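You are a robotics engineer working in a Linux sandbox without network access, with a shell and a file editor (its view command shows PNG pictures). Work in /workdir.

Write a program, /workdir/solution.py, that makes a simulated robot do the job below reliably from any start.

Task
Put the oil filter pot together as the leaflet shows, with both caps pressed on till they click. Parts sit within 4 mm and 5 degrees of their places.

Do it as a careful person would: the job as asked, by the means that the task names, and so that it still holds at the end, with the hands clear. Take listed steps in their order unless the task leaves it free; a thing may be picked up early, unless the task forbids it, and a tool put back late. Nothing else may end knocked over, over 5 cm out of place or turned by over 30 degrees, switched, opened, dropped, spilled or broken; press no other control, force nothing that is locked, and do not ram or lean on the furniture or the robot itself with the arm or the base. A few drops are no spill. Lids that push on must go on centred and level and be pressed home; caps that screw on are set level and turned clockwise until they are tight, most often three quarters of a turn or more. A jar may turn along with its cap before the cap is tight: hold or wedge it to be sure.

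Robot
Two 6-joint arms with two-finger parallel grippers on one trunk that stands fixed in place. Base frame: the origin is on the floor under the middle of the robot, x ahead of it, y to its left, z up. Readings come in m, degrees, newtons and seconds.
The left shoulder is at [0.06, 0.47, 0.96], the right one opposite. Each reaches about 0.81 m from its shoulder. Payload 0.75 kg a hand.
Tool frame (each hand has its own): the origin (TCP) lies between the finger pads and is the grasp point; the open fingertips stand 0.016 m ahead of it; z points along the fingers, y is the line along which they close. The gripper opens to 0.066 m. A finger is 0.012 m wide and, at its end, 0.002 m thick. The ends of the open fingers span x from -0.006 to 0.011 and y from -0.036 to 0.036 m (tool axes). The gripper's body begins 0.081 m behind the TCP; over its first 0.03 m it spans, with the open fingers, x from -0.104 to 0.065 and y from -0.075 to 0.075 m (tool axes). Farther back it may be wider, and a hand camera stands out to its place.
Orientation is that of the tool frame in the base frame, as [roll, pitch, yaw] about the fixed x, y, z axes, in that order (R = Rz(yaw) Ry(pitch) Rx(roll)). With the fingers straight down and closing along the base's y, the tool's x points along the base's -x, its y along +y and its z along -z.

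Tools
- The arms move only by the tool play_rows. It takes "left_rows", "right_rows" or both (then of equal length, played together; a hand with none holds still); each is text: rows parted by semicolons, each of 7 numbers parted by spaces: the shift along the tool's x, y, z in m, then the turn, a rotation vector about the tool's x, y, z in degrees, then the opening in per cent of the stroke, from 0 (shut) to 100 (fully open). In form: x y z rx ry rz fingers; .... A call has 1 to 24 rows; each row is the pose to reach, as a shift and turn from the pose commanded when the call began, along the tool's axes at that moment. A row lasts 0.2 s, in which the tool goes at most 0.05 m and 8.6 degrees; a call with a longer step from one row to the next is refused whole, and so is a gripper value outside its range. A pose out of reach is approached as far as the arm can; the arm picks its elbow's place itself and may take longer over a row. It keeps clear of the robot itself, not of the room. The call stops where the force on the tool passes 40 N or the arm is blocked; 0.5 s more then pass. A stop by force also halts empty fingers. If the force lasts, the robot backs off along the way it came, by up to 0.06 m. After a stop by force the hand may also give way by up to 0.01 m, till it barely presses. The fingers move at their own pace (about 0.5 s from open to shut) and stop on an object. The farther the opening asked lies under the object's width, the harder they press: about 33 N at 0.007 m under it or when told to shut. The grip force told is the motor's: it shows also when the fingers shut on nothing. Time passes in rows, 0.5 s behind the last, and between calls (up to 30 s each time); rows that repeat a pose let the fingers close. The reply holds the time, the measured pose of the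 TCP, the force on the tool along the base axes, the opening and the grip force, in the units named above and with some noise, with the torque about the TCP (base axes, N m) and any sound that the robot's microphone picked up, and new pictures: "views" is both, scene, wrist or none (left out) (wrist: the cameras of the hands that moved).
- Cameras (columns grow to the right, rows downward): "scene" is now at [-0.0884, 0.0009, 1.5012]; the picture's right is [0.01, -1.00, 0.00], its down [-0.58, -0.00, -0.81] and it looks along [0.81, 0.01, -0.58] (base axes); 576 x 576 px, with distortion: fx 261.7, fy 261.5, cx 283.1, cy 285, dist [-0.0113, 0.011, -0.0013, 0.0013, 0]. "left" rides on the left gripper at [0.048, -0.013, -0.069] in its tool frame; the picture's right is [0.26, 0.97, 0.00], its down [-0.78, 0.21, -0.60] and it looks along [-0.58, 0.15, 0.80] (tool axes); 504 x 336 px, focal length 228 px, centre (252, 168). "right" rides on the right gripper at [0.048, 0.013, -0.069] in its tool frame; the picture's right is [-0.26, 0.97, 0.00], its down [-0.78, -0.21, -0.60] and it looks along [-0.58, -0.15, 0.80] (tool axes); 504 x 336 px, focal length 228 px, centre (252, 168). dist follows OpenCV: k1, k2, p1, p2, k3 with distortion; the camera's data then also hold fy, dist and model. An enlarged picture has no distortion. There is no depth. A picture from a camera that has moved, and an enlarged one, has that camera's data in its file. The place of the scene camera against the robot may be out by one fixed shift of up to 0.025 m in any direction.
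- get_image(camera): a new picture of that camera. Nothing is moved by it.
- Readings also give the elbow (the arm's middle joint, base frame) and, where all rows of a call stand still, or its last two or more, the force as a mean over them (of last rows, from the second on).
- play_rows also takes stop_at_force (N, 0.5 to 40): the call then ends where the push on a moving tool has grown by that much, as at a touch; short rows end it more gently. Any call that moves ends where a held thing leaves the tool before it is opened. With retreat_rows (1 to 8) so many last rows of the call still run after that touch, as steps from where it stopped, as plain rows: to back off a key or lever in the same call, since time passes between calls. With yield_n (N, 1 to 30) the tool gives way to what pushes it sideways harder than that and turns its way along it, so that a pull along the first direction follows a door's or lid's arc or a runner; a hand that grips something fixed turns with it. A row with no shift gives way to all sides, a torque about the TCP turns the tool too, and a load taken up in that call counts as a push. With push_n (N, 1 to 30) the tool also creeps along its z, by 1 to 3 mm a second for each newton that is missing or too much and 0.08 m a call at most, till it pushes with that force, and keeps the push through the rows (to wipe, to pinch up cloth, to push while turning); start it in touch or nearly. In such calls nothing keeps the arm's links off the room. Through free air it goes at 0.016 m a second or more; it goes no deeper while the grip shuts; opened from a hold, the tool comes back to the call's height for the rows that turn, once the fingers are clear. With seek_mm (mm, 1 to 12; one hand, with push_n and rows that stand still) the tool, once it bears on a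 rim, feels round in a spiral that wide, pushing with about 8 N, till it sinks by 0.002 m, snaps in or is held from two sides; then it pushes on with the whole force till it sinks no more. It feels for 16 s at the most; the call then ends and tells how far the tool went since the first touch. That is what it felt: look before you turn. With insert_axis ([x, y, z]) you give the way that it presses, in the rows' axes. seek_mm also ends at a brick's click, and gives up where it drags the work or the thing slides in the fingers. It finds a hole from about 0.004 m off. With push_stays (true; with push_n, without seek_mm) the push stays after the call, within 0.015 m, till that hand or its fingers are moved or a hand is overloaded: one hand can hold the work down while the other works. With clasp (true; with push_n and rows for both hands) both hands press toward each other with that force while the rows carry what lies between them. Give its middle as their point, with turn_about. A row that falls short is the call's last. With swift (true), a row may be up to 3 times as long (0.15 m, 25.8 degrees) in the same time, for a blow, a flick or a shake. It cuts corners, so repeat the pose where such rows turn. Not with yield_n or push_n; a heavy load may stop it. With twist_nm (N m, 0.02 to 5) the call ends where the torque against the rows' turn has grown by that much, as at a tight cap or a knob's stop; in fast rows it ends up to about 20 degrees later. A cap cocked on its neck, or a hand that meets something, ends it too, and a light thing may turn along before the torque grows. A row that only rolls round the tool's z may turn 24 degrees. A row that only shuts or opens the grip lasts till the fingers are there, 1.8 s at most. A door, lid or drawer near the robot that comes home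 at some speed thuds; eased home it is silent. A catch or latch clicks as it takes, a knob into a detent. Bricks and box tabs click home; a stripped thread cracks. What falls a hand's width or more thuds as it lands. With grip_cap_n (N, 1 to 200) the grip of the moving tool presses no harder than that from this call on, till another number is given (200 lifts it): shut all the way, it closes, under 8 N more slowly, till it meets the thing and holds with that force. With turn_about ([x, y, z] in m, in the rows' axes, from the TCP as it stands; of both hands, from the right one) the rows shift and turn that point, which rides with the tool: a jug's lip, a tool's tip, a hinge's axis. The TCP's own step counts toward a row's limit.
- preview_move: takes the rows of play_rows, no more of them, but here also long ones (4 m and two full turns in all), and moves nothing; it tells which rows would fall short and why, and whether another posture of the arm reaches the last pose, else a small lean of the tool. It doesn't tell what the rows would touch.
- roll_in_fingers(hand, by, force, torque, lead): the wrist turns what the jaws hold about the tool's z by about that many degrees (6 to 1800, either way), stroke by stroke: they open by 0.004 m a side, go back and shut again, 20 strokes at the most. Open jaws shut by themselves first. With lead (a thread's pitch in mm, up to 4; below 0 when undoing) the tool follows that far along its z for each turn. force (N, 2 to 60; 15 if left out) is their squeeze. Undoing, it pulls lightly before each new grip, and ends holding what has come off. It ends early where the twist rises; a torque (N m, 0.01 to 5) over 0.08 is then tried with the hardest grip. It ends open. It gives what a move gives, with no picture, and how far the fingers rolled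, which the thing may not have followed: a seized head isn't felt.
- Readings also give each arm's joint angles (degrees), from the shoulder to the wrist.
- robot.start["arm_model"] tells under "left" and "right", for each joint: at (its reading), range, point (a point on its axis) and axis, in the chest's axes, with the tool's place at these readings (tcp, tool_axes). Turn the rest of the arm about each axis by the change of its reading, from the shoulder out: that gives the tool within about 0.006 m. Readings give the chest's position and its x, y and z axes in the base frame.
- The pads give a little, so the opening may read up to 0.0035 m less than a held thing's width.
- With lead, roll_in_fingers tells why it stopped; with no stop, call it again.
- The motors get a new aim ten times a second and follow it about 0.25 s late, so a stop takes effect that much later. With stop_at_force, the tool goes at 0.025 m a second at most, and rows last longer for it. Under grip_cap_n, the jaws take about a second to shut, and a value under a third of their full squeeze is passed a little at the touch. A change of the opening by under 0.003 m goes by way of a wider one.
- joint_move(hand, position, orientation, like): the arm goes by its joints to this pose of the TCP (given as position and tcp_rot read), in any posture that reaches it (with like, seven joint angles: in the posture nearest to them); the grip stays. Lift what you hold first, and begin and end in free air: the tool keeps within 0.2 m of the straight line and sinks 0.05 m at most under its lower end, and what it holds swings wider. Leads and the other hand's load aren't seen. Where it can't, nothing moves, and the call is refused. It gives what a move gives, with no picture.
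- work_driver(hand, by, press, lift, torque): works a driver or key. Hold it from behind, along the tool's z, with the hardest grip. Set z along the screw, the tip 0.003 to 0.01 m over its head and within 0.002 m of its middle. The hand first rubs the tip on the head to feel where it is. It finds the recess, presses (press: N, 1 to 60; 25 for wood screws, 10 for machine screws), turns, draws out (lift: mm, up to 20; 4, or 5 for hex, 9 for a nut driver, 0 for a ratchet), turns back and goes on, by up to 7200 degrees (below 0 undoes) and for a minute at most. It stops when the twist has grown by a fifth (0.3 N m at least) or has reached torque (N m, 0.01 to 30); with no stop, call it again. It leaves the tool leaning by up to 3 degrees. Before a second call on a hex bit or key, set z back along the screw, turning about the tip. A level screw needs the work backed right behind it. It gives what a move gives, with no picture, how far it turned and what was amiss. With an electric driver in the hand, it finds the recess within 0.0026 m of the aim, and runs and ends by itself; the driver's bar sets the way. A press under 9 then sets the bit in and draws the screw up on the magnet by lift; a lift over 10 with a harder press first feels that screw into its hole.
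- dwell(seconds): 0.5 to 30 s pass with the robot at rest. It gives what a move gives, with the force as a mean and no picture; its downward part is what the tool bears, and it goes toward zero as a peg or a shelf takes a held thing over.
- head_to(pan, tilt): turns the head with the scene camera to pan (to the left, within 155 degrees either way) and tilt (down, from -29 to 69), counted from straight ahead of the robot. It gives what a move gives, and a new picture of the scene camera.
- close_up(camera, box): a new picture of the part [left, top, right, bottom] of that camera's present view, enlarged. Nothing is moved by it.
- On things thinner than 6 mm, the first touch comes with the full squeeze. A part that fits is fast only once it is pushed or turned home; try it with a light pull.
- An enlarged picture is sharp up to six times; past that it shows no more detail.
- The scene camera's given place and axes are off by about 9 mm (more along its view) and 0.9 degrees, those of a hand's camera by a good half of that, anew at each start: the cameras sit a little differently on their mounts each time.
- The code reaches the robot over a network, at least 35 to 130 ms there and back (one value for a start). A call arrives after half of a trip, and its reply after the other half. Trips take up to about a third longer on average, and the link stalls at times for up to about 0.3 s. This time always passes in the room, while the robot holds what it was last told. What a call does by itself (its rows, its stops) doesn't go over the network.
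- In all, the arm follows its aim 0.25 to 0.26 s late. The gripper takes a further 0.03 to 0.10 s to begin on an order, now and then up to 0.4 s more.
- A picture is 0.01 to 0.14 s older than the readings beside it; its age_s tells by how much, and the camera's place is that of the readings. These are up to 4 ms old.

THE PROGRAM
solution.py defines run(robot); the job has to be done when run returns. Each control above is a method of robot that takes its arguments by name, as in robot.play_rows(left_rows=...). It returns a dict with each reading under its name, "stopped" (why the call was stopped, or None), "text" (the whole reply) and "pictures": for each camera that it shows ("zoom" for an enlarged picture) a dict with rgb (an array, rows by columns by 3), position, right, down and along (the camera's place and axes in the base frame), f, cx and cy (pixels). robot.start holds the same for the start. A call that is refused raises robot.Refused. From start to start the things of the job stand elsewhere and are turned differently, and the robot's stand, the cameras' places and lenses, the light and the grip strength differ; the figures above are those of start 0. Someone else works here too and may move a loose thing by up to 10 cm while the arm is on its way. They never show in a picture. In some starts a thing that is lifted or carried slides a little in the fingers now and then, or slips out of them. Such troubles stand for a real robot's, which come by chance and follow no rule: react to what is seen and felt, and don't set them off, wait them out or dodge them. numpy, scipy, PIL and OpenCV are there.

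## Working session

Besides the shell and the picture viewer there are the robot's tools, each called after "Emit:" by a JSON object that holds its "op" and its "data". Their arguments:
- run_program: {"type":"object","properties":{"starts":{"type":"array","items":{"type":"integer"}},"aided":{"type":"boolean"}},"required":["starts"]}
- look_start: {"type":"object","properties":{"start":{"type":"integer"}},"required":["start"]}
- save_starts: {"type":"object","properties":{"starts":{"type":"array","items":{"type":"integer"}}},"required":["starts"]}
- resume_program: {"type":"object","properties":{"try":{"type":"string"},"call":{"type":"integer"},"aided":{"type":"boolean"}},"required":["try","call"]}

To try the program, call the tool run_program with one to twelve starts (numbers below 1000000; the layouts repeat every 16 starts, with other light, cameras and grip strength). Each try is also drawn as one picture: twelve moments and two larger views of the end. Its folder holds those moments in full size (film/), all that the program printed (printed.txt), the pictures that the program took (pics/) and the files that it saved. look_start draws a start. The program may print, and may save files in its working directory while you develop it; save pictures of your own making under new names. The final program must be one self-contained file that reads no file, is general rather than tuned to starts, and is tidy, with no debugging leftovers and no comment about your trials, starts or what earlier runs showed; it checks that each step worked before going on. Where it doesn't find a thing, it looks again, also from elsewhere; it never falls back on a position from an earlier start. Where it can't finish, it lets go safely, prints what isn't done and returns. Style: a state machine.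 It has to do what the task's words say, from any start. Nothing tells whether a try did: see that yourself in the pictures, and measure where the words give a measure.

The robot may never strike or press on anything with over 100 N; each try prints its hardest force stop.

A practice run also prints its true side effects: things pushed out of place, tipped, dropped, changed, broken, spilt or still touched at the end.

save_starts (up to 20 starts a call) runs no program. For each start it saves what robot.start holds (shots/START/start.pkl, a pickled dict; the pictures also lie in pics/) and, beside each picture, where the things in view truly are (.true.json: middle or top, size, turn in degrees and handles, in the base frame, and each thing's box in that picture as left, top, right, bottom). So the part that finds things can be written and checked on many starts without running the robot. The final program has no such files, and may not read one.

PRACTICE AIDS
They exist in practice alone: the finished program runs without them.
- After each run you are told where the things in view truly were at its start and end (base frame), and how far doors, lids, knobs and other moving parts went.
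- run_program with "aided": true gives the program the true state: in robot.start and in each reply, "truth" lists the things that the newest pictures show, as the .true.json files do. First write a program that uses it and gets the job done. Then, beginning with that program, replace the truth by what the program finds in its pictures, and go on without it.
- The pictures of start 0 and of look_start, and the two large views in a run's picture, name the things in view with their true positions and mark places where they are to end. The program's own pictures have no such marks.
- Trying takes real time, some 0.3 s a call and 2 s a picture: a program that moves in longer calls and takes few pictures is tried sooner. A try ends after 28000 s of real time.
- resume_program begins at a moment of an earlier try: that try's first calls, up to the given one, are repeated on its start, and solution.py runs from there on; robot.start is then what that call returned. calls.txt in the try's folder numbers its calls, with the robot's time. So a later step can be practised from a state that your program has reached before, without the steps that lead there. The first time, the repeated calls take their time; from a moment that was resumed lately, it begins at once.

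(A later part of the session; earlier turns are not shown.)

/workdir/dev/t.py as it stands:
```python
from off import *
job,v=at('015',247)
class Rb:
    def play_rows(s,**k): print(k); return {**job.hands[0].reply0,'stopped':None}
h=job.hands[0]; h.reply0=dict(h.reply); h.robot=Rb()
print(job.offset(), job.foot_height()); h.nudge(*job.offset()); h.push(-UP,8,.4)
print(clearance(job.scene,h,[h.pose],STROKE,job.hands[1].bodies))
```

```bash
cd /workdir; sed -n 300,570p src/80_job.py
```

```text
        chances = scene.chances(name, spots)
        for _ in range(6 if self.link.holds else 14):
            apart = np.linalg.norm(spots[:, None] - spots, axis=2)
            near = apart[((apart < 0.1) @ chances).argmax()] < 0.16
            choices = [(*viewpoint(scene, hand, spots[near], chances[near], hand.pose), hand)
                       for hand in self.hands if not hand.holding]
            merit, tool, seen, hand = max(choices, key=lambda choice: choice[0])
            chances[near] *= 0.7
            if tool is None:
                continue
            chances[np.flatnonzero(near)[seen]] *= 0.2
            note('search', name, hand.side, round(merit, 2), seen.mean().round(2), np.average(spots[near], 0).round(2))
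            hand.opening = STROKE
            if separation(tool, hand.pose)[0] > 0.002:
                self.travel(hand, tool)
            view = self.look(hand)
            fits = [fit for fit in scene.recognise(view, shown)
                    if all(other != name or level_distance(fit.pose, pose) > 0.012 for other, pose in self.refuted)]
            for fit in fits[:2]:
                found = self.look_closely(hand, shown, fit.pose)
                if found is not None:
                    scene.put(name, found @ frame(-UP * home_height(shown) * MM) if name == 'pot' else found)
                    if name == 'pot':
                        self.check_spout(hand, view)
                    return State.CHOOSE
        if self.refuted:
            self.refuted.clear()
            return State.SEARCH
        if not self.link.holds:
            raise Trouble(f"the {name} isn't to be found")
        self.plan = plan_set_aside(scene, self.plan)
        return State.SET_DOWN

    def approach(self):
        """Bring the open hand over the part, and check that the part lies as was thought."""
        plan, scene = self.plan, self.scene
        hand, name = plan.hand, plan.name
        hand.opening = STROKE
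        self.travel(hand, backed_off(plan.tool_for(plan.start), name), plan.tool_for(plan.start))
        found = self.look_closely(hand, name, plan.start)
        if found is None:
            scene.lost.add(name)
            self.face(hand, rim_points(name, plan.start, 1), raised(hand.pose, 0.08))
            found = self.look_closely(hand, name, plan.start)
        if found is None:
            self.refuted.append((name, plan.start))
            return State.SEARCH
        scene.put(name, found)
        distance, angle = separation(found, plan.start)
        if distance > 0.008 or angle > 6:
            return State.CHOOSE
        plan.start, pick = found, plan.tool_for(found)
        if separation(hand.pose, backed_off(pick, name))[0] > 0.02:
            self.travel(hand, backed_off(pick, name), pick)
        return State.GRASP

    def grasp(self):
        """Go down round the part, grip it, and lift it."""
        plan = self.plan
        hand, name, handling, pick = plan.hand, plan.name, HANDLING[plan.name], plan.tool_for(plan.start)
        hand.opening = handling.opening * MM
        hand.settle(backed_off(pick, name, 0.8), 2 * MM, 3)
        hand.slide(backed_off(pick, name, 0.5))
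        stopped = hand.slide(raised(pick, 0.003), 0.025, stop_at_force=12)
        if not stopped or separation(hand.pose, pick)[0] < 0.008:
            hand.settle(pick, 1.2 * MM, 3)
            hand.grip(handling.width * MM)
        note('down', bool(stopped), ((hand.pose - pick)[:3, 3] * 1000).round(1), hand.gap, hand.holding)
        if not hand.holding:
            hand.open(handling.opening * MM)
            hand.slide(backed_off(pick, name))
            self.refuted += [(name, plan.start)] * (self.count('missed') % 3 == 0)
            return self.lose(name)
        centred = plan.in_hand[1, 3]
        plan.in_hand = inverse(hand.pose) @ plan.start
        plan.in_hand[1, 3] = centred
        if name == 'pot':
            return State.SLIDE_POT
        above = (plan.start[2, 3] - BOARD_Z) / MM
        low, high = (raised(hand.pose, rise * MM) for rise in (8, max(self.seat.entry + HEADROOM - above, 25) if above > 30 else 25))
        rooms = clearance(self.scene, hand, [low, high], hand.gap, self.scene.sure_others(name), plan)
        note('lift', (rooms * 1000).round())
        hand.slide(low if above < 30 and rooms[1] < min(rooms[0], 0.003) else high)
        return State.CARRY if plan.final else State.SET_DOWN

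    def slide_pot(self):
        """Slide the pot along the board, which goes on bearing some of its weight, and then see where it stands."""
        plan = self.plan
        hand, goal = plan.hand, plan.tool_for(plan.goal)
        self.count('pot moved')
        self.make_room(hand, goal)
        stopped = hand.slide(raised(goal, 0.012), 0.05)
        note('slid', stopped, ((hand.pose - goal)[:3, 3] * 1000).round(1), hand.gap)
        hand.slide(shifted(hand.pose, (goal - hand.pose)[:3, 3] * [not stopped, not stopped, 1] - UP * 0.008), 0.03)
        note('slid', ((hand.pose - goal)[:3, 3] * 1000).round(1), hand.gap)
        self.scene.put('pot', shifted(plan.goal, (plan.part - plan.goal)[:3, 3] * [1, 1, 0]))
        hand.open(HANDLING['pot'].opening * MM)
        hand.slide(backed_off(hand.pose, 'pot'))
        return self.lose('pot')

    def set_down(self):
        """Put the part down on the board."""
        plan = self.plan
        hand, down = plan.hand, plan.tool_for(plan.goal)
        self.travel(hand, raised(down, 0.025), down)
        hand.slide(raised(down, 0.012))
        hand.slide(raised(down, -0.004), 0.025, stop_at_force=7)
        note('set down', bool(self.link.readings['stopped']), ((hand.pose - down)[:3, 3] * 1000).round(1), hand.gap)
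        self.scene.put(plan.name, shifted(plan.goal, (plan.part - plan.goal)[:3, 3] * [1, 1, 0]))
        hand.open(HANDLING[plan.name].opening * MM)
        hand.slide(backed_off(hand.pose, plan.name))
        return State.CHOOSE

    def carry(self):
        """Bring the part over its seat. The other hand looks on where the part hides its seat or has little play."""
        plan, pot = self.plan, self.scene.poses['pot']
        self.host = seat_pose(pot, plan.name, home_height(self.seat.host))
        self.watching, self.seat_sighting, self.link.sounds = [plan.hand], [], []
        down = plan.tool_for(plan.goal)
        aside = shifted(down, unit((plan.hand.shoulder - down[:3, 3]) * [1, 1, 0]) * 0.03 * (plan.name in LARGE))
        waiting = [raised(aside, (self.seat.entry + HEADROOM + extra - self.height_of(plan.goal)) * MM) for extra in (12, 6, 0)]
        self.travel(plan.hand, next((tool for tool in waiting if plan.hand.leeway(tool) > 0), waiting[-1]), down)
        if plan.name in LARGE or self.seat.play < 3:
            self.call_observer()
        return State.ALIGN

    def align(self):
        """Measure how the part lies in the hand and over its seat, and correct till it is level and centred just above."""
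        plan, seat, hand = self.plan, self.seat, self.plan.hand
        for turn_ in range(6):
            part, host_seen = self.measure(plan.part, 0.004 if turn_ else 0.009)
            if part is None or not (host_seen or turn_):
                return self.unseen(part)
            slid = separation(part, plan.part)
            plan.in_hand = inverse(hand.pose) @ part
            if slid[0] > 0.008 or slid[1] > 8:
                return State.CHOOSE
            (off, tilt), above = self.misfit_of(part), self.height_of(part) - seat.entry
            if above < 11 and off < seat.play * (0.4 + 0.1 * turn_) and tilt < 2.5 + turn_ / 2:
                return State.INSERT
            if above > 10 or off > 5 or tilt > 2.5:
                for height in (13, 6):
                    hand.slide(self.over_seat(seat.entry + height))
            self.centre(0.3 * seat.play)
        hand.slide(self.over_seat(seat.entry + HEADROOM))
        return State.ALIGN

    def unseen(self, part):
        """What to do when the held part, or else its seat, didn't show."""
        plan = self.plan
        if len(self.watching) == 1:
            self.call_observer()
            return State.ALIGN
        if part is not None:
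            return self.lose('pot')
        self.plan = plan_relay(self.scene, self.scene, plan.name, [plan.hold]) or plan_set_aside(self.scene, plan)
        return State.SET_DOWN

    def insert(self):
        """Lower the part onto its seat, and feel that it goes on.

        The joints' friction can set off a stop on force, so a stop only counts where the part sinks no further at its entry.
        """
        plan, seat, hand = self.plan, self.seat, self.plan.hand
        depth = self.height_of(plan.goal) if seat.release else seat.home + (-3 if plan.name in CAPS else 1)
        for force in (7, 7, 9, 11, 13):
            before, way = self.height_of(plan.part), self.on_axis(depth) - plan.part[:3, 3]
            entered = before < seat.entry - 8
            hand.slide(shifted(hand.pose, way * UP if entered else way), 0.02, stop_at_force=force if entered else 7)
            note('inserted', bool(self.link.readings['stopped']), round(self.height_of(plan.part), 1), round(depth, 1), self.link.readings[hand.side + '_ft_force'], (self.offset_of(plan.part) * 1000).round(1), self.link.clicked)
            if not max(depth, seat.home) + 3.5 < self.height_of(plan.part) < max(before - 1.5, seat.entry - 12):
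                break
        if self.height_of(plan.part) > max(seat.entry - 3.5, depth + 4):
            hand.slide(raised(hand.pose, (seat.entry + 12 - self.height_of(plan.part)) * MM))
            return State.ALIGN
        if plan.name in ('strainer', 'lid'):
            self.centre(0.5)
        return State.PRESS if plan.name in CAPS else State.RELEASE

    def press(self):
        """Press a cap, harder and harder, till it clicks."""
        plan, seat, hand = self.plan, self.seat, self.plan.hand
        for force in (9, 12, 15, 18, 22):
            if self.link.clicked or self.height_of(plan.part) < seat.home - 4:
                break
            hand.push(-UP, force, 1.6)
            note('push', force, round(self.height_of(plan.part), 1), self.link.readings[hand.side + '_ft_force'], (self.offset_of(plan.part) * 1000).round(1), self.link.clicked)
        hand.push(-UP, 2, 1.6)
        note('eased', round(self.height_of(plan.part), 1), self.link.readings[hand.side + '_ft_force'], self.link.clicked)
        if self.link.clicked:
            return State.RELEASE
        hand.slide(raised(hand.pose, (seat.entry + HEADROOM - self.height_of(plan.part)) * MM))
        return State.ALIGN

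    def release(self):
        """Let go, and rise clear of the part."""
        plan, hand = self.plan, self.plan.hand
        self.depth = self.seat.entry - self.height_of(plan.part)
        hand.open(HANDLING[plan.name].opening * MM)
        hand.slide(raised(hand.pose, max(self.depth + HEADROOM + 10, 0) * MM))
        return State.INSPECT

    def inspect(self):
        """Check that the part sits in its place. One that lies amiss in two views is picked up again.

        A cap must have clicked. Where a ring's outline doesn't show, its colour must show round the post.
        """
        plan, seat, scene = self.plan, self.seat, self.scene
        home = frame(self.on_axis(seat.home), self.host[:3, :3])
        scene.put(plan.name, home)
        plan.hand.open()
        part, _ = self.measure(home, 0.005)
        if part is None or not self.is_home(part):
            self.watching, self.seat_sighting = [plan.hand], []
            self.face(plan.hand, rim_points(plan.name, home, 1), raised(plan.hand.pose, 0.05))
            again, _ = self.measure(home, 0.009)
            part = part if again is None and plan.name in LARGE else again
        if part is not None:
            scene.put(plan.name, part)
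        if plan.name in CAPS:
            sits = self.link.clicked and (part is None or self.is_home(part))
        elif part is None:
            sits = plan.name in SMALL and self.depth > 3 and scene.looks_like(self.look(plan.hand), plan.name, home)
        else:
            sits = self.is_home(part)
        note('SITS', plan.name, sits, self.link.clicked)
        if not sits:
            return self.lose(plan.name) if part is None else State.CHOOSE
        if seat.host != 'spout':
            scene.put('pot', shifted(scene.poses['pot'], (self.on_axis(0) - scene.place('pot')) * [1, 1, 0]))
        scene.fit(plan.name)
        return State.CHOOSE

    def recover(self):
        """After a part has slipped out: see whether it fell into place, else look for it below where it was lost."""
        plan, scene = self.plan, self.scene
        hand, part = plan.hand, plan.part
        note('DROPPED', plan.name, (part[:3, 3] * 1000).round(), self.link.readings['stopped'], self.link.sounds)
        if plan.final and level_distance(part, plan.goal) < 0.015:
            return State.RELEASE
        hand.open(HANDLING[plan.name].opening * MM)
        hand.slide(raised(hand.pose, 0.03))
        scene.put(plan.name, frame((*part[:2, 3], BOARD_Z)))
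        return self.lose(plan.name)

    def give_up(self):
        """Put down what a hand still holds."""
        if self.link.holds and self.plan.name == 'pot':
            self.plan.hand.open(HANDLING['pot'].opening * MM)
        elif self.link.holds:
            self.plan = plan_set_aside(self.scene, self.plan)
            self.set_down()
        return State.WITHDRAW

    def withdraw(self):
        """Take the hands clear, and tell what isn't done."""
        if self.scene.pending:
            print('Not done:', ', '.join(self.scene.pending) + ' not in place.')
        else:
            print('Done: all parts are in place, and both caps have clicked.')
        for hand in self.hands if self.scene.board is not None else ():
            if not hand.holding:
                self.go(hand, stance(*PARKED[hand.side]))
        return State.DONE


def run(robot):
    job, state = Job(robot), State.CALIBRATE
    while state is not State.DONE:
        state = job.step(state)
```

```bash
cd /workdir; cat src/60_routes.py src/70_plans.py
```

```text
# ---------------------------------------------------------------- keeping clear, and choosing where to look from

# Boxes in the board's frame: the counter and the board, both a little low so that fingertips may come near them,
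# then the room kept for the low and the tall things behind the board and for the leaflet beside it.
ROOM = np.array([[(-0.14, 1), (-2, 2), (-1, COUNTER_Z - BOARD_Z - 0.004)],
                 [(-0.1, 0.1), (-0.47, 0.47), (-1, -0.004)],
                 [(0.175, 1), (-2, 2), (-1, 0.015)],
                 [(0.27, 1), (-2, 2), (-1, 0.35)],
                 [(-0.1, 0.13), (-1, -0.505), (-1, 0.26)]])


def clearance(scene, hand, tools, gap, bodies, load=None):
    """How far a hand, its forearm and its load stay from the room and from the bodies, at each of the tool poses."""
    shape = hand_shape(round(gap / MM))
    skin = np.vstack([shape.skin] + ([apply(load.in_hand, SHAPES[load.name].skin)] if load else []))
    padding = np.r_[shape.padding, np.zeros(len(skin) - len(shape.skin)), np.full(6, 0.035)]
    tools = np.asarray(tools)
    points = np.hstack([apply_each(tools, skin), np.linspace(hand.elbow(tools), hand.wrist(tools), 6, axis=1)])
    x, y, z = points = np.ascontiguousarray(points.reshape(-1, 3).T, np.float32)
    bounds, local = list(zip(points.min(1), points.max(1))), into(scene.board, points.T)
    distance = reduce(np.minimum, [box_distance(local, box) for box in ROOM])
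    for body, pose in bodies:
        middle, reach = apply(pose, body.middle), float(body.ball + FAR)
        if box_distance(middle, bounds) < reach:
            x0, y0, z0 = middle.tolist()
            near = np.flatnonzero((x - x0) ** 2 + (y - y0) ** 2 + (z - z0) ** 2 < reach ** 2)
            margin = 0.012 if isinstance(body, HandShape) else 0.0
            distance[near] = np.minimum(distance[near], body.distance(into(pose, points.take(near, 1).T)) - margin)
    return np.minimum((distance.reshape(len(tools), -1) - padding).min(1), FAR)


def lifted(hand, pose, height):
    """The joints for a pose so much higher, drawn in toward the shoulder and leaning out as far as the reach demands."""
    pose = raised(pose, height)
    inward = unit((hand.shoulder - pose[:3, 3]) * [1, 1, 0])
    poses = np.array([frame(pose[:3, 3] + pull * inward, turn(np.cross(UP, inward) * lean) @ pose[:3, :3])
                      for pull in sorted(span(0.2, 0.01), key=abs) for lean in (0, np.clip(600 * pull, 0, 15))])
    poses = poses[hand.leeway(poses) > 1]
    return hand.joints_for(poses[0]) if len(poses) else None


def sidestep(scene, hand, pose, gap, bodies, load):
    """A pose itself if there is room to rise from it, else the one beside it that has the most."""
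    shifts = np.vstack([np.zeros(3), circle(0.02, 0, 12), circle(0.04, 0, 12)])
    shifts = shifts[(hand.leeway(np.array([shifted(pose, shift) for shift in shifts])) > 1) | ~shifts.any(1)]
    steps = [(0.5, 0)] + [(1, height) for height in np.arange(0, 0.14, 0.015)]
    tools = [shifted(pose, share * shift + UP * height) for shift in shifts for share, height in steps]
    rooms = clearance(scene, hand, tools, gap, bodies, load).reshape(len(shifts), -1)
    merits = np.minimum(rooms.min(1), 0.012) + np.minimum(rooms[:, :2].min(1), 0.008) - 0.1 * np.linalg.norm(shifts, axis=1)
    return shifted(pose, shifts[merits.argmax()])


def route(scene, hand, ends, gap, bodies, load):
    """The lowest way between two poses that keeps clear of the bodies, as its corners' joints, and by how much it does.

    It rises from the one end, goes across and sinks to the other; if need be, with a step aside at the ends.
    """
    heights = 0, 0.04, 0.08, 0.13, 0.19, 0.26
    at_ends = clearance(scene, hand, ends, gap, bodies, load)

    @lru_cache(maxsize=None)
    def corner(end, aside, height):
        if height:
            return lifted(hand, hand.true_pose(corner(end, aside, 0)), height)
        return hand.joints_for(sidestep(scene, hand, ends[end], gap, bodies, load) if aside else ends[end])

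    @lru_cache(maxsize=None)
    def spare(first, second):
        a, b = corner(*first), corner(*second)
        if a is None or b is None:
            return -np.inf
        tools = [hand.true_pose(joints) for joints in np.linspace(a, b, int(np.abs(a - b).max() / 3) + 5)]
        from_ends = np.array([[separation(tool, end)[0] for end in ends] for tool in tools])
        rooms = clearance(scene, hand, tools, gap, bodies, load)
        wanted = np.minimum((at_ends + 0.2 * from_ends).min(1), 0.022) - 0.003
        return (rooms - wanted + 3 * np.minimum(rooms - np.minimum(wanted, 0.004), 0)).min()

    best, most = None, -np.inf
    for aside, (up, down) in product((0, 1), sorted(product(heights, heights), key=lambda pair: sum(pair) + max(pair))):
        way = list(dict.fromkeys([(0, 0, 0), (0, aside, 0), (0, aside, up), (1, aside, down), (1, aside, 0), (1, 0, 0)]))
        least = min(map(spare, way, way[1:]))
        if least > most + 0.001:
            best, most = [corner(*place) for place in way[1:]], least
        if most >= -0.001:
            break
    return best, most


def visible_from(hand, tools, points, bodies):
    """For each tool pose, which points the hand's camera would see."""
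    lens = hand.lens()
    local = np.array([apply(inverse(tool), points) for tool in tools])
    seen = lens.shows(lens.project(local)) & lens.frames(lens.project(local), 15)
    eyes = np.broadcast_to(np.array([apply(tool, lens.eye) for tool in tools])[:, None], local.shape)
    for body, pose in bodies:
        back = inverse(pose)
        seen[seen] = ~body.blocks(apply(back, np.broadcast_to(points, local.shape)[seen]), apply(back, eyes[seen]),
                                  0.5 * MM, 3 * MM)
    return seen


def viewpoint(scene, hand, points, weights, handy, taken=()):
    """The free tool pose from which a hand's camera sees these points best, near a handy one if it can be.

    taken holds bodies that aren't there yet. Gives the pose's merit, the pose, and which of the points it sees.
    """
    target, partner = np.average(points, 0, weights), scene.partner(hand)
    ray = hand.mount[:3, :3] @ unit(np.array([0, -0.25, 1]))
    tools = np.array([frame(target - rotation @ (distance * ray + hand.mount[:3, 3]), rotation)
                      for rotation in map(tool_rotation, *lattice(range(0, 360, 15), range(-30, 51, 10)).T)
                      for distance in (0.18, 0.23, 0.28, 0.34, 0.44)] + [handy])
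    tools = tools[hand.leeway(tools) > np.r_[np.full(len(tools) - 1, 4), 0]]
    if len(tools):
        tools = tools[clearance(scene, hand, tools, STROKE, [*scene.others(), *partner.bodies, *taken]) > 0.015]
    if not len(tools):
        return -np.inf, None, None
    seen = visible_from(hand, tools, points, scene.sure_others() + partner.bodies)
    rays = target - apply_each(tools, hand.mount[None, :3, 3])[:, 0]
    distances, angles = np.array([separation(tool, handy) for tool in tools]).T
    merits = seen @ weights / weights.sum() - 0.8 * np.linalg.norm(rays, axis=1) - 1.5 * (unit(rays)[:, 2] + 0.7) ** 2 \
        - 0.2 * distances - 0.0004 * angles + 0.08 * (distances == 0)
    best = merits.argmax()
    return merits[best], tools[best], seen[best]


# ---------------------------------------------------------------- how each part is taken and carried

@dataclass(frozen=True)
class Handling:
    """In mm: the width that is gripped and the opening for it, the heights on the part that the fingertips may have,
    the top of the gripped face, how far back the hand waits, and how far from the part's axis it grips."""
    width: float
    opening: float
    tips: tuple
    top: float
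    back_off: float = 45
    offsets: tuple = (0,)


HANDLING = {
    'pot': Handling(3.3, 30, (98,), 124.5, 60, (-63.9, 63.9)),
    'bowl': Handling(12, 30, (28, 34), 46, 65),
    'support disc': Handling(54, 66, (1.2,), 9),
    'felt ring': Handling(54, 66, (1.2,), 10),
    'cartridge': Handling(53.5, 66, (3,), 18),
    'clamp cap': Handling(34, 52, (3,), 14),
    'strainer': Handling(13.4, 34, (10, 15), 30, 55),
    'lid': Handling(29.4, 50, (36,), 51),
    'spout cap': Handling(23, 43, (4,), 18),
}
TURNS = np.array([frame(rotation=about_z(angle)) for angle in range(0, 360, 10)])
# Ways of working are compared by their cost in lean, reach and room. One that costs more than this is awkward.
AWKWARD = 9


@dataclass
class Option:
    """A hand with the tool's pose on a part, what one end of a carry costs with these, and the part's pose there."""
    cost: float
    hand: Hand
    grip: np.ndarray
    pose: np.ndarray


@dataclass
class Plan:
    """A part to be carried: by which hand, with which pose in it, from and to which pose, and whether to its seat."""
    name: str
    hand: Hand
    in_hand: np.ndarray
    start: np.ndarray
    goal: np.ndarray
    final: bool
    cost: float

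    @classmethod
    def of(cls, name, pick, goal, final, cost):
        return cls(name, pick.hand, inverse(pick.grip), pick.pose, goal, final, cost)

    @property
    def part(self):
        """The part's pose while it is held."""
        return self.hand.pose @ self.in_hand

    @property
    def hold(self):
        return Option(0, self.hand, inverse(self.in_hand), self.part)

    def swivels(self):
        """Poses that the held part may have if it has turned between the fingers."""
        pinch = frame((PINCH_X, 0, TIP_Z / 2))
        return [self.hand.pose @ pinch @ frame(rotation=about_y(angle)) @ inverse(pinch) @ self.in_hand for angle in span(36, 12)]

    def tool_for(self, pose):
        return pose @ inverse(self.in_hand)


def cheapest(choices):
    return min((choice for choice in choices if choice and choice.cost < np.inf), key=lambda c: c.cost, default=None)


@lru_cache(maxsize=None)
def grips(name):
    """The tool's poses in a part's frame, each to be turned about its axis, with what their lean costs."""
    handling, found = HANDLING[name], []
    for lean, tip, offset in product(range(-30, 56, 5), handling.tips, handling.offsets):
        rotation, angle = tool_rotation(0, lean), np.radians(lean)
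        lead = np.clip((handling.top - tip) / 2 * np.tan(angle), -5, 5)
        on_part = np.array([0, offset, tip + (5 - abs(lead)) * abs(np.sin(angle))]) * MM
        found.append((frame(on_part - rotation @ (PINCH_X + lead * MM, 0, TIP_Z), rotation),
                      ((lean - 2) / 22) ** 2 + (tip - handling.tips[0]) / 4))
    return sorted(found, key=lambda option: option[1])


def backed_off(tools, name, share=1.0):
    return shifted(tools, unit(UP - tools[..., :3, 2]) * HANDLING[name].back_off * MM * share)


def strain(scene, hand, name, stages, bodies):
    """What each of some short ways of the tool costs in reach and in room; infinite where it can't be done.

    stages holds the tool poses of all the ways, first at their lower ends and last at their upper ones.
    """
    leeways = np.minimum(hand.leeway(stages[0]), hand.leeway(stages[-1]))
    costs = np.where(leeways > -1, np.interp(leeways, (-1, 2, 14), (12, 2.6, 0)), np.inf)
    for index, tools in enumerate(stages):
        able = costs < np.inf
        if able.any():
            rooms = clearance(scene, hand, tools[able], HANDLING[name].opening * MM, bodies)
            cramped = np.interp(rooms / MM, (0, 3, 10 + 4 * index), (9, 1.4 - 0.25 * index, 0))
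            costs[able] += np.where(rooms > 0, cramped, np.inf)
    return costs


def pick_costs(scene, hand, name, tools):
    return strain(scene, hand, name, [backed_off(tools, name, share) for share in (0, 0.45, 1)], scene.others())


def easiest_pick(scene, hand, name, grip):
    poses = scene.poses[name] @ TURNS
    costs = pick_costs(scene, hand, name, poses @ grip)
    return Option(costs.min(), hand, grip, poses[costs.argmin()])


def easiest_fit(scene, hand, name, grip):
    """The easiest way to bring a part to its seat with this grip. A ring is let go as low as the fingers have room."""
    seat, pot = SEATS[name], scene.poses['pot']
    earlier = list(SEATS)[:list(SEATS).index(name)]
    bodies = scene.others(*earlier, name) + [(SHAPES[other], seat_pose(pot, other)) for other in earlier if other in LARGE]
    height = seat.home
    if seat.release:
        heights = np.r_[np.arange(seat.home + 3, seat.release, 3), seat.release]
        skin = apply(grip, hand_shape(round(STROKE / MM)).skin)
        rooms = [SHAPES['bowl'].distance(skin + UP * (h - SEATS['bowl'].home) * MM).min() for h in heights]
        height = next((h for h, room in zip(heights, rooms) if room > 3.5 * MM), seat.release)
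    poses = seat_pose(pot, name, height) @ TURNS
    stages = [raised(poses @ grip, share * (seat.entry + HEADROOM - height) * MM) for share in (0, 0.45, 1)]
    costs = strain(scene, hand, name, stages, bodies)
    return Option(costs.min() + (height - seat.home) / 25, hand, grip, poses[costs.argmin()])


def options(easiest, scene, name):
    """The ways to pick a part, or to fit it, with their lean counted in; the easiest first."""
    found = []
    for (grip, leaning), hand in product(grips(name), scene.hands):
        found.append(easiest(scene, hand, name, grip))
        found[-1].cost += leaning
    return sorted((option for option in found if option.cost < np.inf), key=lambda option: option.cost)


def onward(scene, name, ways, share=1.0):
    """Which of these ways is the easiest when it also has to reach the part where it lies: the sum, the way, the pick."""
    best = np.inf, None, None
    for way in ways:
        if way.cost >= best[0]:
            break
        pick = easiest_pick(scene, way.hand, name, way.grip)
        if way.cost + share * pick.cost < best[0]:
            best = way.cost + share * pick.cost, way, pick
    return best


def pot_way(scene, pose):
    """The poses through which the pot slides to this one."""
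    return [blend(scene.poses['pot'], pose, share) for share in np.linspace(0, 1, 7)]


def free_spots(name, scene, pot=None):
    """The places on the board where a part would stand free, also of the pot's way to a pose, and the room round each."""
    radius = SHAPES[name].radius
    spots = apply(scene.board, lattice(span(BOARD_HALF[0] - 0.6 * radius - 0.02, 0.02), span(0.42, 0.02), [0]))
    bodies = scene.others(name) + [(SHAPES['pot'], pose) for pose in ([] if pot is None else pot_way(scene, pot))]
    skins = np.vstack([apply(pose, shape.skin) for shape, pose in bodies])
    rooms = np.linalg.norm(spots[:, None, :2] - skins[:, :2], axis=2).min(1) - radius
    return spots[rooms > 0.012], rooms[rooms > 0.012]


def plan_direct(scene, name):
    """The easiest way to bring a part to its seat in one go."""
    best = None
    for (grip, leaning), hand in product(grips(name), scene.hands):
        if best and leaning + 1.5 > best.cost:
            break
        fit = easiest_fit(scene, hand, name, grip)
        if fit.cost < np.inf:
            pick = easiest_pick(scene, hand, name, grip)
            best = cheapest([best, Plan.of(name, pick, fit.pose, True, pick.cost + fit.cost + leaning)])
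    return best


def plan_relay(scene, later, name, picks):
    """The easiest way to put a part by, on a spot from which it can go to its seat once the scene is as it is later."""
    fits, best = options(easiest_fit, later, name) if picks else [], None
    if not fits:
        return None
    spots, rooms = free_spots(name, scene, later.poses['pot'])
    reach = np.max([np.linalg.norm((spots - way.hand.shoulder)[:, :2], axis=1) for way in (picks[0], fits[0])], 0)
    merits = np.minimum(rooms, 0.06) - 2 * np.maximum(reach - 0.52, 0) - 0.1 * np.linalg.norm(spots - scene.place(name), axis=1)
    for spot in (frame(spots[k]) for k in peaks(spots, merits, 8, 0.03)):
        if best and best.cost < picks[0].cost + fits[0].cost + 1.5:
            break
        second = onward(later.supposing(name, spot), name, fits)[0]
        if second + picks[0].cost < (best.cost if best else np.inf):
            first, pick, down = onward(scene.supposing(name, spot), name, picks, 0.5)
            best = cheapest([best, pick and Plan.of(name, pick, down.pose, False, first + second)])
    return best


def plan_part(scene, name, content=AWKWARD, thorough=False):
    """The easiest way to bring a part to its seat; unless that is easy enough, to a spot from which it goes better.

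    If thorough, the room along the whole way counts, not only that at its ends.
    """
    direct = plan_direct(scene, name)
    if direct and thorough:
        above = (SEATS[name].entry + HEADROOM) * MM - (direct.goal - scene.poses['pot'])[2, 3]
        ends = [raised(direct.tool_for(direct.start), 0.02), raised(direct.tool_for(direct.goal), above)]
        spare = route(scene, direct.hand, ends, HANDLING[name].width * MM, scene.others(name), direct)[1]
        direct.cost += np.interp(spare, (-0.04, -0.012), (12, 0))
    if direct and direct.cost < content:
        return direct
    relay = plan_relay(scene, scene, name, options(easiest_pick, scene, name))
    return relay if relay and (not direct or relay.cost + 2.5 < direct.cost) else direct


def plan_held(scene, plan):
    """Where the part that a hand holds can go with the grip that it has."""
    fit = easiest_fit(scene, plan.hand, plan.name, plan.hold.grip)
    if fit.cost < np.inf:
        return Plan.of(plan.name, plan.hold, fit.pose, True, fit.cost)
    return plan_relay(scene, scene, plan.name, [plan.hold])


def plan_set_aside(scene, plan):
    """The nearest free spot for the part that a hand holds; failing that, the one that it came from."""
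    spots = free_spots(plan.name, scene)[0]
    for spot in spots[np.argsort(np.linalg.norm(spots - plan.start[:3, 3], axis=1))][:40]:
        down = easiest_pick(scene.supposing(plan.name, frame(spot)), plan.hand, plan.name, plan.hold.grip)
        if down.cost < AWKWARD:
            return Plan.of(plan.name, plan.hold, down.pose, False, down.cost)
    return Plan.of(plan.name, plan.hold, plan.start, False, AWKWARD)


# -- the pot is slid to where the arms can reach into it and get at every part

def at_its_turn(scene, name):
    """The scene as it will be when this part is next."""
    scene = scene.supposing('pot', scene.poses['pot'])
    for earlier in scene.pending[:scene.pending.index(name)]:
        scene.fit(earlier)
    return scene


def plan_pot(scene, pose):
    """The easiest way to slide the empty pot to another pose."""
    best, later = None, scene.supposing('pot', pose)
    for (grip, leaning), hand in product(grips('pot'), scene.hands):
        if best and leaning > best.cost:
            break
        costs = sum(pick_costs(then, hand, 'pot', then.poses['pot'] @ TURNS @ grip) for then in (scene, later)) + leaning
        grip = TURNS[costs.argmin()] @ grip
        best = cheapest([best, Plan('pot', hand, inverse(grip), scene.poses['pot'], pose, False, costs.min())])
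    return best


def in_the_way(scene, pose):
    """The loose parts that the pot would come too near on its way to this pose, or that it would overhang there."""
    backs = np.array([inverse(on_way) for on_way in pot_way(scene, pose)])
    rooms = {name: SHAPES['pot'].distance(apply_each(backs @ scene.poses[name], SHAPES[name].skin)).min(1)
             for name in scene.pending}
    above = {name: SHAPES['pot'].distance(apply(backs[-1] @ raised(scene.poses[name], 0.05), SHAPES[name].skin)).min()
             for name in scene.pending}
    return [name for name, room in rooms.items() if room.min() < min(0.014, room[0] - 0.002) or above[name] < 0.008]


def pot_places(scene, boxed_in):
    """Poses for the pot on the board, in three lists with the most promising first: where one hand can fill it while
    the other looks on, where it gives room to pick a part that is now boxed in, and where one hand fills it alone."""
    pot = scene.poses['pot']
    hands = sorted(scene.hands, key=lambda hand: np.linalg.norm(hand.shoulder - scene.place('bowl')))
    along = apply(inverse(scene.board), pot[:3, 3])[1]
    spots = apply(scene.board, lattice(span(0.038, 0.038), along + span(0.25, 0.025), [0]))
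    ways = {name: options(easiest_pick, scene.supposing('pot', raised(pot, 1)), name)[:2] for name in boxed_in}

    def hides(pose, name):
        away = min((scene.place(name)[:2] - hand.shoulder[:2] for hand in hands), key=np.linalg.norm)
        stretch = max(np.linalg.norm(away) - 0.55, 0)
        return np.linalg.norm(scene.place(name)[:2] - 0.4 * stretch * unit(away) - pose[:2, 3]) < 0.11 + 0.25 * stretch

    central, clearings, remote = lists = [], [], []
    for pose in (frame(spot, about_z(bearing(pot[:, 0]) + yaw)) for spot in spots for yaw in span(50, 25)):
        filling, covering = (np.linalg.norm((pose[:3, 3] - hand.shoulder)[:2]) for hand in hands)
        (distance, angle), blocking = separation(pose, pot), in_the_way(scene, pose)
        picks = [min([AWKWARD] + [easiest_pick(scene.supposing('pot', pose), way.hand, name, way.grip).cost for way in ways[name]])
                 for name in boxed_in]
        effort = 4 * distance + angle / 60 + 1.5 * len(blocking) + sum(picks)
        bother = np.interp(filling, (0.54, 0.58, 0.62), (0, 1.4, 12)) + 12 * np.clip(covering - 0.63, 0, 0.08) \
            + sum(hides(pose, name) for name in SMALL)
        if min(filling, covering) < 0.6:
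            (central if max(filling, covering) < 0.85 and filling < 0.6 else remote).append((effort + bother, pose))
        if min(picks, default=AWKWARD) < AWKWARD:
            clearings.append((effort, pose))
    return [[pose for _, pose in sorted(places, key=lambda place: place[0])[:40]] for places in lists]


def rehearse(scene, pose, names, picks, limit=AWKWARD):
    """What fitting the parts would cost with the pot at a pose, and the relays that must come before it goes there.

    picks holds the ways to pick each part now, or is None if the pot stays. A part that can't be fitted is put first
    in names.
    """
    total, relays, blocking = 0, [], in_the_way(scene, pose) if picks else []
    for name in list(names):
        later = at_its_turn(scene.supposing('pot', pose), name)
        plan = None if name in blocking else plan_part(later, name)
        if picks and not (plan and plan.cost < AWKWARD):
            relay = plan_relay(scene, later, name, picks[name])
            plan = cheapest([plan, relay])
            if relay and plan is relay:
                scene, relays = scene.supposing(name, relay.goal), [*relays, relay]
        if not plan or plan.cost > (limit if plan.final else limit + 7):
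            names.insert(0, names.pop(names.index(name)))
            return np.inf, []
        total += plan.cost + 2 * (not plan.final)
    return total, relays


def plan_ahead(scene, intended):
    """What has to be moved next, before the bowl goes in, so that every part can be fitted; and where the pot is to
    stand in the end. A pose that was intended for it before is kept if it will do. Gives no plan if none helps."""
    names, pot = scene.pending, scene.poses['pot']
    arrived = intended is not None and level_distance(pot, intended) < 0.02
    if rehearse(scene, pot, names, None, AWKWARD + 5 * arrived)[0] < np.inf:
        return None, intended
    picks = {name: options(easiest_pick, scene, name) for name in names}
    central, clearings, remote = pot_places(scene, [name for name in names if not picks[name] or picks[name][0].cost > AWKWARD])
    for places in ([intended] * (intended is not None and not arrived), central, clearings, remote):
        courses, passing = [], places is clearings
        for pose in places:
            cost, relays = rehearse(scene, pose, in_the_way(scene, pose) if passing else names, picks)
            move = plan_pot(scene, pose) if cost < np.inf else None
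            if move and (move.cost < AWKWARD or not passing):
                courses.append((cost + move.cost, [*relays, move][0], None if passing else pose))
            if len(courses) == (1 if passing else 3):
                break
        if courses:
            return min(courses, key=lambda course: course[0])[1:]
    return None, None
```

```bash
cd /workdir; cat /tmp/t.py; cat dev/devrun.py; cat dev/off.py; grep -v '^\s*$' runs/029_start25/notes.txt | grep -E "PLAN|STATE|Trouble|votes|spout|\{" | head -80
```

```text
import sys; sys.path.insert(0,'/workdir/dev')
from lib import *
import lib
exec(open('/workdir/dev/devrun.py').read().split('def run(robot)')[0].replace('def note(','def _n(').replace('def sketch(','def _s('))
run='029_start27'; L=load(run); S=pickle.load(open(glob.glob(f'/workdir/runs/{run}*')[0]+'/snaps.pkl','rb'))
class Rb: start=L[0]['r']
job=_restore(Rb,[s for s in S if s[1]=='SEARCH'][0][2]); sc=job.scene
print('board',sc.board[:3,3],bearing(sc.board[:,0]),[h.errors.round(3) for h in job.hands])
ims=[]; guess=np.array([.276+.017,.296-.007,.914]); name='spout cap'
for c in (12,15,17,38):
    h=job.hands[0]; job.link.readings=L[c-1]['r']; v=h.view_of(L[c]['r']['pictures']['left']); v.bystanders=[]
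    print(c,'dist',np.linalg.norm(guess-v.eye).round(2),'grain',round(v.grain,4),'px',v.project(guess).round())
    for rot,feet in list(sc.resting_places(name,.003,guess,.02))[:1]:
        f,s=sweep(v,BODIES[name],feet,rot,1)
        if len(f):
            P=frame(f[s.argmax()]); fit=settle_on_edges(v,BODIES[name],P,P,[.004,.004,.002,2.5,2.5,1],sc.before(v,name),4)
            print('   near: score %.2f'%s.max(),(P[:3,3]*1000).round(),'sup %.2f least %.2f seen %.2f'%(fit.support,fit.least,fit.seen),sc.looks_like(v,name,fit.pose),paint_of(v,name,fit.pose),sc.wood['left'])
            im=dots(v,[apply(fit.pose,visible_outline(v,BODIES[name])(fit.pose)[0])],6); u=np.clip((v.project(guess)*6).astype(int),240,[504*6-240,336*6-240]); ims.append(im[u[1]-240:u[1]+240,u[0]-240:u[0]+240])
    for rot,feet in list(sc.resting_places(name,.003))[:1]:
        f,s=sweep(v,BODIES[name],feet,rot,1); print('   all',[((f[i]*1000).round().tolist(),round(s[i],2)) for i in peaks(f,s,6,.006)])
sv('/tmp/a.png',tile(ims,4))


# ---- development wrapper (not part of the final program)
import pickle as _pickle, base64 as _b64, time as _time, traceback as _tb
np.set_printoptions(suppress=True, linewidth=200, legacy='1.25')
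class Recorder:
    def __init__(s, robot):
        s._r = robot; s.start = robot.start; s.Refused = robot.Refused; s.log = []; s.truth = {}; s.tag = None; s.notes = []; s.snaps = []; s.sketches = []
        s._note('start', {}, robot.start)
    def _note(s, name, kw, r):
        r = dict(r); r['pictures'] = {c: {**{k: v for k, v in p.items() if k != 'rgb'}, 'png': cv2.imencode('.png', p['rgb'])[1]} for c, p in (r.get('pictures') or {}).items()}
        s.log.append(dict(name=name, kw=kw, r=r, tag=s.tag))
        if r.get('heard'): note('HEARD', r['heard'])
        for k in r:
            if 'reach' in k: note('REACH', k, r[k])
    def __getattr__(s, name):
        def call(**kw):
            r = getattr(s._r, name)(**kw); s._note(name, kw, r); return r
        return call
    def save(s):
        _pickle.dump(s.log, open('log.pkl', 'wb')); _pickle.dump(s.snaps, open('snaps.pkl', 'wb')); _pickle.dump(s.sketches, open('sketches.pkl', 'wb'))
        open('notes.txt', 'w').write('\n'.join(s.notes) + '\n')
_rec = None
_first = 0
def note(*a):
    if _rec: _rec.notes.append('%d ' % (len(_rec.log) - 1 + _first) + ' '.join(map(str, a)))
def sketch(view, name, fit, others):
    p = visible_outline(view, BODIES[name], others)(fit.pose)[0]
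    _rec.sketches.append((len(_rec.log) - 1, name, view.project(apply(fit.pose, p)), fit.pose, view.pose))
def _freeze(x):
    if isinstance(x, Hand): return ('hand', x.side)
    if isinstance(x, Plan): return ('plan', {k: _freeze(v) for k, v in vars(x).items()})
    if isinstance(x, list): return [_freeze(v) for v in x]
    if isinstance(x, Fit): return ('fit', vars(x))
    if isinstance(x, tuple): return ('tuple', [_freeze(v) for v in x])
    if isinstance(x, Counter): return ('counter', {(str(k[0]), k[1]): v for k, v in x.items()})
    if isinstance(x, Exception): return str(x)
    return x
def _thaw(x, job):
    if isinstance(x, list): return [_thaw(v, job) for v in x]
    if isinstance(x, tuple) and x and isinstance(x[0], str):
        if x[0] == 'fit': return Fit(**x[1])
        if x[0] == 'tuple': return tuple(_thaw(v, job) for v in x[1])
        if x[0] == 'hand': return next(h for h in job.hands if h.side == x[1])
        if x[0] == 'plan': return Plan(**{k: _thaw(v, job) for k, v in x[1].items()})
        if x[0] == 'counter': return Counter({(State[k[0][6:]] if k[0].startswith('State.') else k[0], k[1]): v for k, v in x[1].items()})
    return x
def _snap(job):
    return _pickle.dumps(dict(job={k: _freeze(v) for k, v in vars(job).items() if k not in ('hands', 'scene', 'link')},
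        scene={k: v for k, v in vars(job.scene).items() if k not in ('hands', 'surveyed')}, link=dict(sounds=job.link.sounds, holds=job.link.holds),
        hands=[{k: v for k, v in vars(h).items() if k != 'link'} for h in job.hands]))
def _restore(robot, blob):
    d = _pickle.loads(blob); start = robot.start
    robot.start = {**start, 'pictures': {s: dict(position=[0, 0, 0], right=[1, 0, 0], down=[0, 1, 0], along=[0, 0, 1]) for s in ('left', 'right')}}
    job = Job(robot)
    for h, v in zip(job.hands, d['hands']): vars(h).update(v)
    vars(job.scene).update(d['scene']); vars(job.link).update(d['link']); vars(job).update({k: _thaw(v, job) for k, v in d['job'].items()})
    return job
def run(robot):
    global _rec, _first
    _rec = Recorder(robot); t0 = _time.time()
    try:
        if 'RESUME' in globals():
            _first, state, blob, readings = _pickle.loads(_b64.b64decode(RESUME)); state = State[state]
            if 'left_position' not in _rec.start: _rec.start = {**readings, **_rec.start}
            job = _restore(_rec, blob)
        else: job, state = Job(_rec), State.CALIBRATE
        while state is not State.DONE:
            _rec.tag = state.name; _rec.snaps.append((len(_rec.log) - 1 + _first, state.name, _snap(job), {k: v for k, v in job.link.readings.items() if k != 'pictures'}))
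            note('==', state.name, '%.0fs cpu %.0f' % (_time.time() - t0, _time.process_time()))
            if 'STOP' in globals() and STOP(job, state): break
            state = job.step(state)
        note('END', job.trouble)
    except Exception:
        note(_tb.format_exc()); raise
    finally: _rec.save()
# offline: rebuild the job at a snapshot and the view of a call
from lib import *
exec(open('/workdir/dev/devrun.py').read().split('def run(robot)')[0])
def note(*a): print(*a)
def sketch(*a): pass
import lib; lib.note=note; lib.sketch=sketch
class Stub:
    pass
def at(run,call):
    d=glob.glob(f'/workdir/runs/{run}*')[0]; L=load(run); S=_pickle.load(open(d+'/snaps.pkl','rb')); first=S[0][0]
    s=[s for s in S if s[0]<call][-1]; r=Stub(); r.start=[e['r'] for e in L[:call-first+1] if 'left_position' in e['r']][-1]
    job=_restore(r,s[2]); e=L[call-first]; view=None
    if e['r']['pictures']:
        h=[h for h in job.hands if h.side==e['kw']['camera']][0]
        view=h.view_of(list(e['r']['pictures'].values())[0]); view.bystanders=job.scene.partner(h).bodies
    return job,view
25 spout 90 -0.04 -0.23
25 votes support disc 9 0.6
25 votes felt ring 8 1.2
25 votes cartridge 9 0.88
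25 votes clamp cap 4 1.4
25 votes spout cap 9 0.4
25 {'strainer': [398.0, -100.0, 926.0], 'pot': [414.0, 116.0, 926.0], 'lid': [371.0, -295.0, 926.0], 'bowl': [429.0, 570.0, 926.0], 'support disc': [311.0, 316.0, 929.0], 'felt ring': [527.0, 117.0, 915.0], 'cartridge': [307.0, 88.0, 924.0], 'clamp cap': [400.0, 405.0, 928.0], 'spout cap': [508.0, 377.0, 914.0]} set()
25 PLAN pot left False 0.1 lean 0 [355. 215. 926.]
43 spout 80 0.05 0.02
43 PLAN bowl left True 0.3 lean 0 [356. 217. 984.]
65 PLAN support disc left True 6.1 lean 20 [ 352.  216. 1028.]
83 PLAN felt ring left True 3.5 lean 15 [ 354.  216. 1024.]
103 PLAN cartridge left True 4.3 lean 20 [ 352.  216. 1022.]
110 PLAN cartridge left True 4.2 lean 5 [ 352.  216. 1013.]
129 PLAN clamp cap left True 0.5 lean 0 [ 353.  215. 1025.]
148 PLAN strainer left True 2.8 lean 35 [ 353.  215. 1042.]
```

```bash
cd /workdir; ls runs/029_start25; cat runs/029_start25/notes.txt | cut -c1-200 | head -150
```

```text
calls.txt
film
film.png
log.pkl
notes.txt
pics
printed.txt
sketches.pkl
snaps.pkl
solution.py
0 == CALIBRATE 0s cpu 1
6 == SURVEY 27s cpu 1
25 spout 90 -0.04 -0.23
25 votes support disc 9 0.6
25 votes felt ring 8 1.2
25 votes cartridge 9 0.88
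25 votes clamp cap 4 1.4
25 votes spout cap 9 0.4
25 {'strainer': [398.0, -100.0, 926.0], 'pot': [414.0, 116.0, 926.0], 'lid': [371.0, -295.0, 926.0], 'bowl': [429.0, 570.0, 926.0], 'support disc': [311.0, 316.0, 929.0], 'felt ring': [527.0, 117.0, 9
25 == CHOOSE 130s cpu 34
25 PLAN pot left False 0.1 lean 0 [355. 215. 926.]
25 == APPROACH 146s cpu 49
25 go left 1 21
29 closely left pot [-5.3 -2.2 -1.9 -0.8  0.1]
29 == GRASP 195s cpu 50
33 down False [0.1 1.4 1.8] 0.0022 True
33 == SLIDE_POT 204s cpu 50
34 slid None [0.5 0.2 6.7] 0.0029
35 slid [ 2.5  2.4 -0.7] 0.0022
37 == CHOOSE 224s cpu 50
37 == SEARCH 224s cpu 50
37 search pot left 0.73 0.94 [0.42 0.22 1.05]
37 go left 1 14
41 closely left pot [-0.2  0.2 -0.1  0.1  0.1]
41 face left 0.61 0.88
41 go left 1 21
43 spout 80 0.05 0.02
43 == CHOOSE 246s cpu 54
43 PLAN bowl left True 0.3 lean 0 [356. 217. 984.]
43 == APPROACH 265s cpu 72
43 go left 1 11
45 closely left bowl [ 2.4  5.9 -1.1  0.2  0.2]
45 == GRASP 293s cpu 73
50 down False [-0.1  0.4  0. ] 0.0112 True
50 lift [11. 28.]
51 == CARRY 307s cpu 73
51 go left 3 4
52 face right 0.24 0.65
52 go right 1 3
53 == ALIGN 321s cpu 73
54    left bowl sup 0.69 0.58 seen 0.24 [-0.8 -0.2 -0.3  0.4  0.3]
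54    left pot sup 0.00 0.00 seen 0.00 [0. 0. 0. 0. 0.]
55    right bowl sup 0.71 0.68 seen 0.80 [ 5.6  1.8  2.3  0.5 -0.3]
55    right pot sup 0.81 0.75 seen 0.68 [ 3.6  0.7 -0.2 -0.4  0. ]
55 measured [0, 0, 1] [ 21.5 -17.5  -0. ] 156.4 2.2
58    left bowl sup 0.73 0.65 seen 0.24 [-0.2  0.5 -0.1  0.1  0.2]
58    left pot sup 0.00 0.00 seen 0.00 [0. 0. 0. 0. 0.]
59    right bowl sup 0.71 0.60 seen 0.79 [ 6.3  3.   2.6  0.3 -0.3]
59    right pot sup 0.86 0.82 seen 0.55 [ 7.1  2.2  1.3 -0.5 -0.2]
59 measured [0, 0, 1] [-0.7  0.4  0. ] 132.1 0.4
59 == INSERT 336s cpu 74
60 inserted False 57.2 56.5 [0.4, 0.6, -0.8] [-1.1  0.6  0. ] False
60 == RELEASE 345s cpu 74
62 == INSPECT 351s cpu 74
64    left bowl sup 0.69 0.66 seen 0.73 [ 0.6 -1.1  0.7  0.6  0.1]
64    left pot sup 0.00 0.00 seen 0.00 [0. 0. 0. 0. 0.]
65    right bowl sup 0.91 0.89 seen 0.85 [ 7.7  2.3  3.6  1.  -0.4]
65    right pot sup 0.87 0.84 seen 0.20 [ 7.5  3.7  1.   0.  -0.5]
65 measured [0, 0, 1] [-0.6  1.3 -0. ] 58.1 0.8
65 SITS bowl True False
65 == CHOOSE 356s cpu 75
65 PLAN support disc left True 6.1 lean 20 [ 352.  216. 1028.]
65 == APPROACH 357s cpu 76
65 go left 2 -4
67 closely left support disc [ 0.3 -1.6 -0.9  0.6 -3. ]
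67 == GRASP 367s cpu 77
72 down False [ 0.1 -0.4 -0.9] 0.0525 True
72 lift [4. 4.]
73 == CARRY 386s cpu 77
73 go left 4 2
74 == ALIGN 395s cpu 78
75    left support disc sup 0.81 0.64 seen 0.85 [-0.7 -0.4 -0.5  0.6  0.5]
75    left bowl sup 0.70 0.65 seen 0.49 [ 2.2 -0.3 -2.9  0.1  0.5]
75 measured [0, 1] [-0.   1.2  0. ] 137.4 1.3
78    left support disc sup 0.75 0.48 seen 0.83 [ 0.  -0.1  0.5  0.3 -0.6]
78    left bowl sup 0.72 0.69 seen 0.47 [ 0.3 -0.2  0.1 -0.2  0.3]
78 measured [0, 1] [ 1.1 -0.  -0. ] 112.8 0.9
78 == INSERT 403s cpu 78
79 inserted False 104.1 102.7 [0.1, -0.3, 0.7] [-0.   0.3 -0. ] False
79 == RELEASE 406s cpu 78
81 == INSPECT 410s cpu 78
83    left support disc sup 0.66 0.54 seen 0.88 [-0.1 -0.4  0.6 -2.1  0.4]
83    left bowl sup 0.69 0.68 seen 0.71 [-0.1  0.4 -0.2  0.2 -0.2]
83 measured [0, 1] [-0.   0.8  0. ] 60.2 2.3
83 SITS support disc True False
83 == CHOOSE 412s cpu 79
83 PLAN felt ring left True 3.5 lean 15 [ 354.  216. 1024.]
83 == APPROACH 413s cpu 79
83 go left 3 2
86 closely left felt ring [-5.8  1.  -4.6  2.4  1.6]
86 == GRASP 425s cpu 80
91 down False [ 0.9  0.6 -1. ] 0.0531 True
91 lift [ 0. 14.]
92 == CARRY 437s cpu 80
92 go left 3 3
94 == ALIGN 451s cpu 80
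95    left felt ring sup 0.72 0.63 seen 0.86 [-1.  -0.1 -0.9 -0.4 -0.2]
95    left bowl sup 0.60 0.45 seen 0.31 [-1.4 -0.5 -3.7 -0.4  0.7]
95 measured [0, 1] [ 4.1  0.7 -0. ] 147.1 1.5
98    left felt ring sup 0.72 0.51 seen 0.85 [ 0.4 -0.3  0.3  0.6 -0. ]
98    left bowl sup 0.74 0.66 seen 0.31 [ 0.6  0.  -1.1  0.3 -0. ]
98 measured [0, 1] [-0.8 -0.   0. ] 114.7 0.7
98 == INSERT 460s cpu 81
99 inserted False 100.4 100.3 [3.4, -3.7, 0.7] [-0.   0.4 -0. ] False
99 == RELEASE 463s cpu 81
101 == INSPECT 467s cpu 81
103    left felt ring sup 0.87 0.83 seen 0.68 [-0.6 -0.4  1.2 -1.   0.4]
103    left bowl sup 0.71 0.55 seen 0.51 [-0.3  0.4 -0.1  0.2 -0. ]
103 measured [0, 1] [ 0.3  0.7 -0. ] 69.8 1.2
103 SITS felt ring True False
103 == CHOOSE 470s cpu 81
103 PLAN cartridge left True 4.3 lean 20 [ 352.  216. 1022.]
103 == APPROACH 471s cpu 82
103 go right 1 21
104 go left 3 3
106 closely left cartridge False
106 face left 0.84 1.0
106 go left 1 10
108 closely left cartridge False
108 == SEARCH 496s cpu 82
108 search cartridge left 0.81 0.69 [0.38 0.07 0.95]
110 closely left cartridge [-0.9  0.2  0.5 -0.2  0.6]
110 == CHOOSE 506s cpu 83
110 PLAN cartridge left True 4.2 lean 5 [ 352.  216. 1013.]
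110 == APPROACH 506s cpu 84
110 go left 2 3
112 closely left cartridge [ 0.9  0.2 -0.4 -0.7 -0.7]
112 == GRASP 514s cpu 84
117 down False [ 0.3  0.6 -0.3] 0.0512 True
117 lift [2. 9.]
118 == CARRY 528s cpu 84
118 go left 3 3
120 == ALIGN 541s cpu 84
121    left cartridge sup 0.80 0.71 seen 0.84 [-0.4  0.8 -0.4 -0.  -0.6]
121    left bowl sup 0.70 0.64 seen 0.31 [ 1.  -0.6 -3.3 -0.4  0.5]
121 measured [0, 1] [ 3.  -2.2 -0. ] 144.7 1.4
124    left cartridge sup 0.84 0.79 seen 0.80 [-0.2 -0.3  0.5  0.4  0.3]
124    left bowl sup 0.64 0.53 seen 0.34 [ 0.  -0.5 -0.3 -0.6 -0.1]
124 measured [0, 1] [ 0.4 -0.4  0. ] 114.6 1.5
124 == INSERT 548s cpu 85
125 inserted False 88.7 88.0 [-0.1, 0.5, 1.3] [-0.2  0.3 -0. ] False
125 == RELEASE 554s cpu 85
127 == INSPECT 558s cpu 85
129    left cartridge sup 0.63 0.59 seen 0.84 [ 0.6 -0.8 -1.3 -0.6 -2.2]
129    left bowl sup 0.68 0.55 seen 0.54 [ 0.1  0.4 -0.7  0.9  0.2]
129 measured [0, 1] [-0.4  0.9  0. ] 77.9 2.7
129 SITS cartridge True False
129 == CHOOSE 560s cpu 85
129 PLAN clamp cap left True 0.5 lean 0 [ 353.  215. 1025.]
129 == APPROACH 560s cpu 85
```

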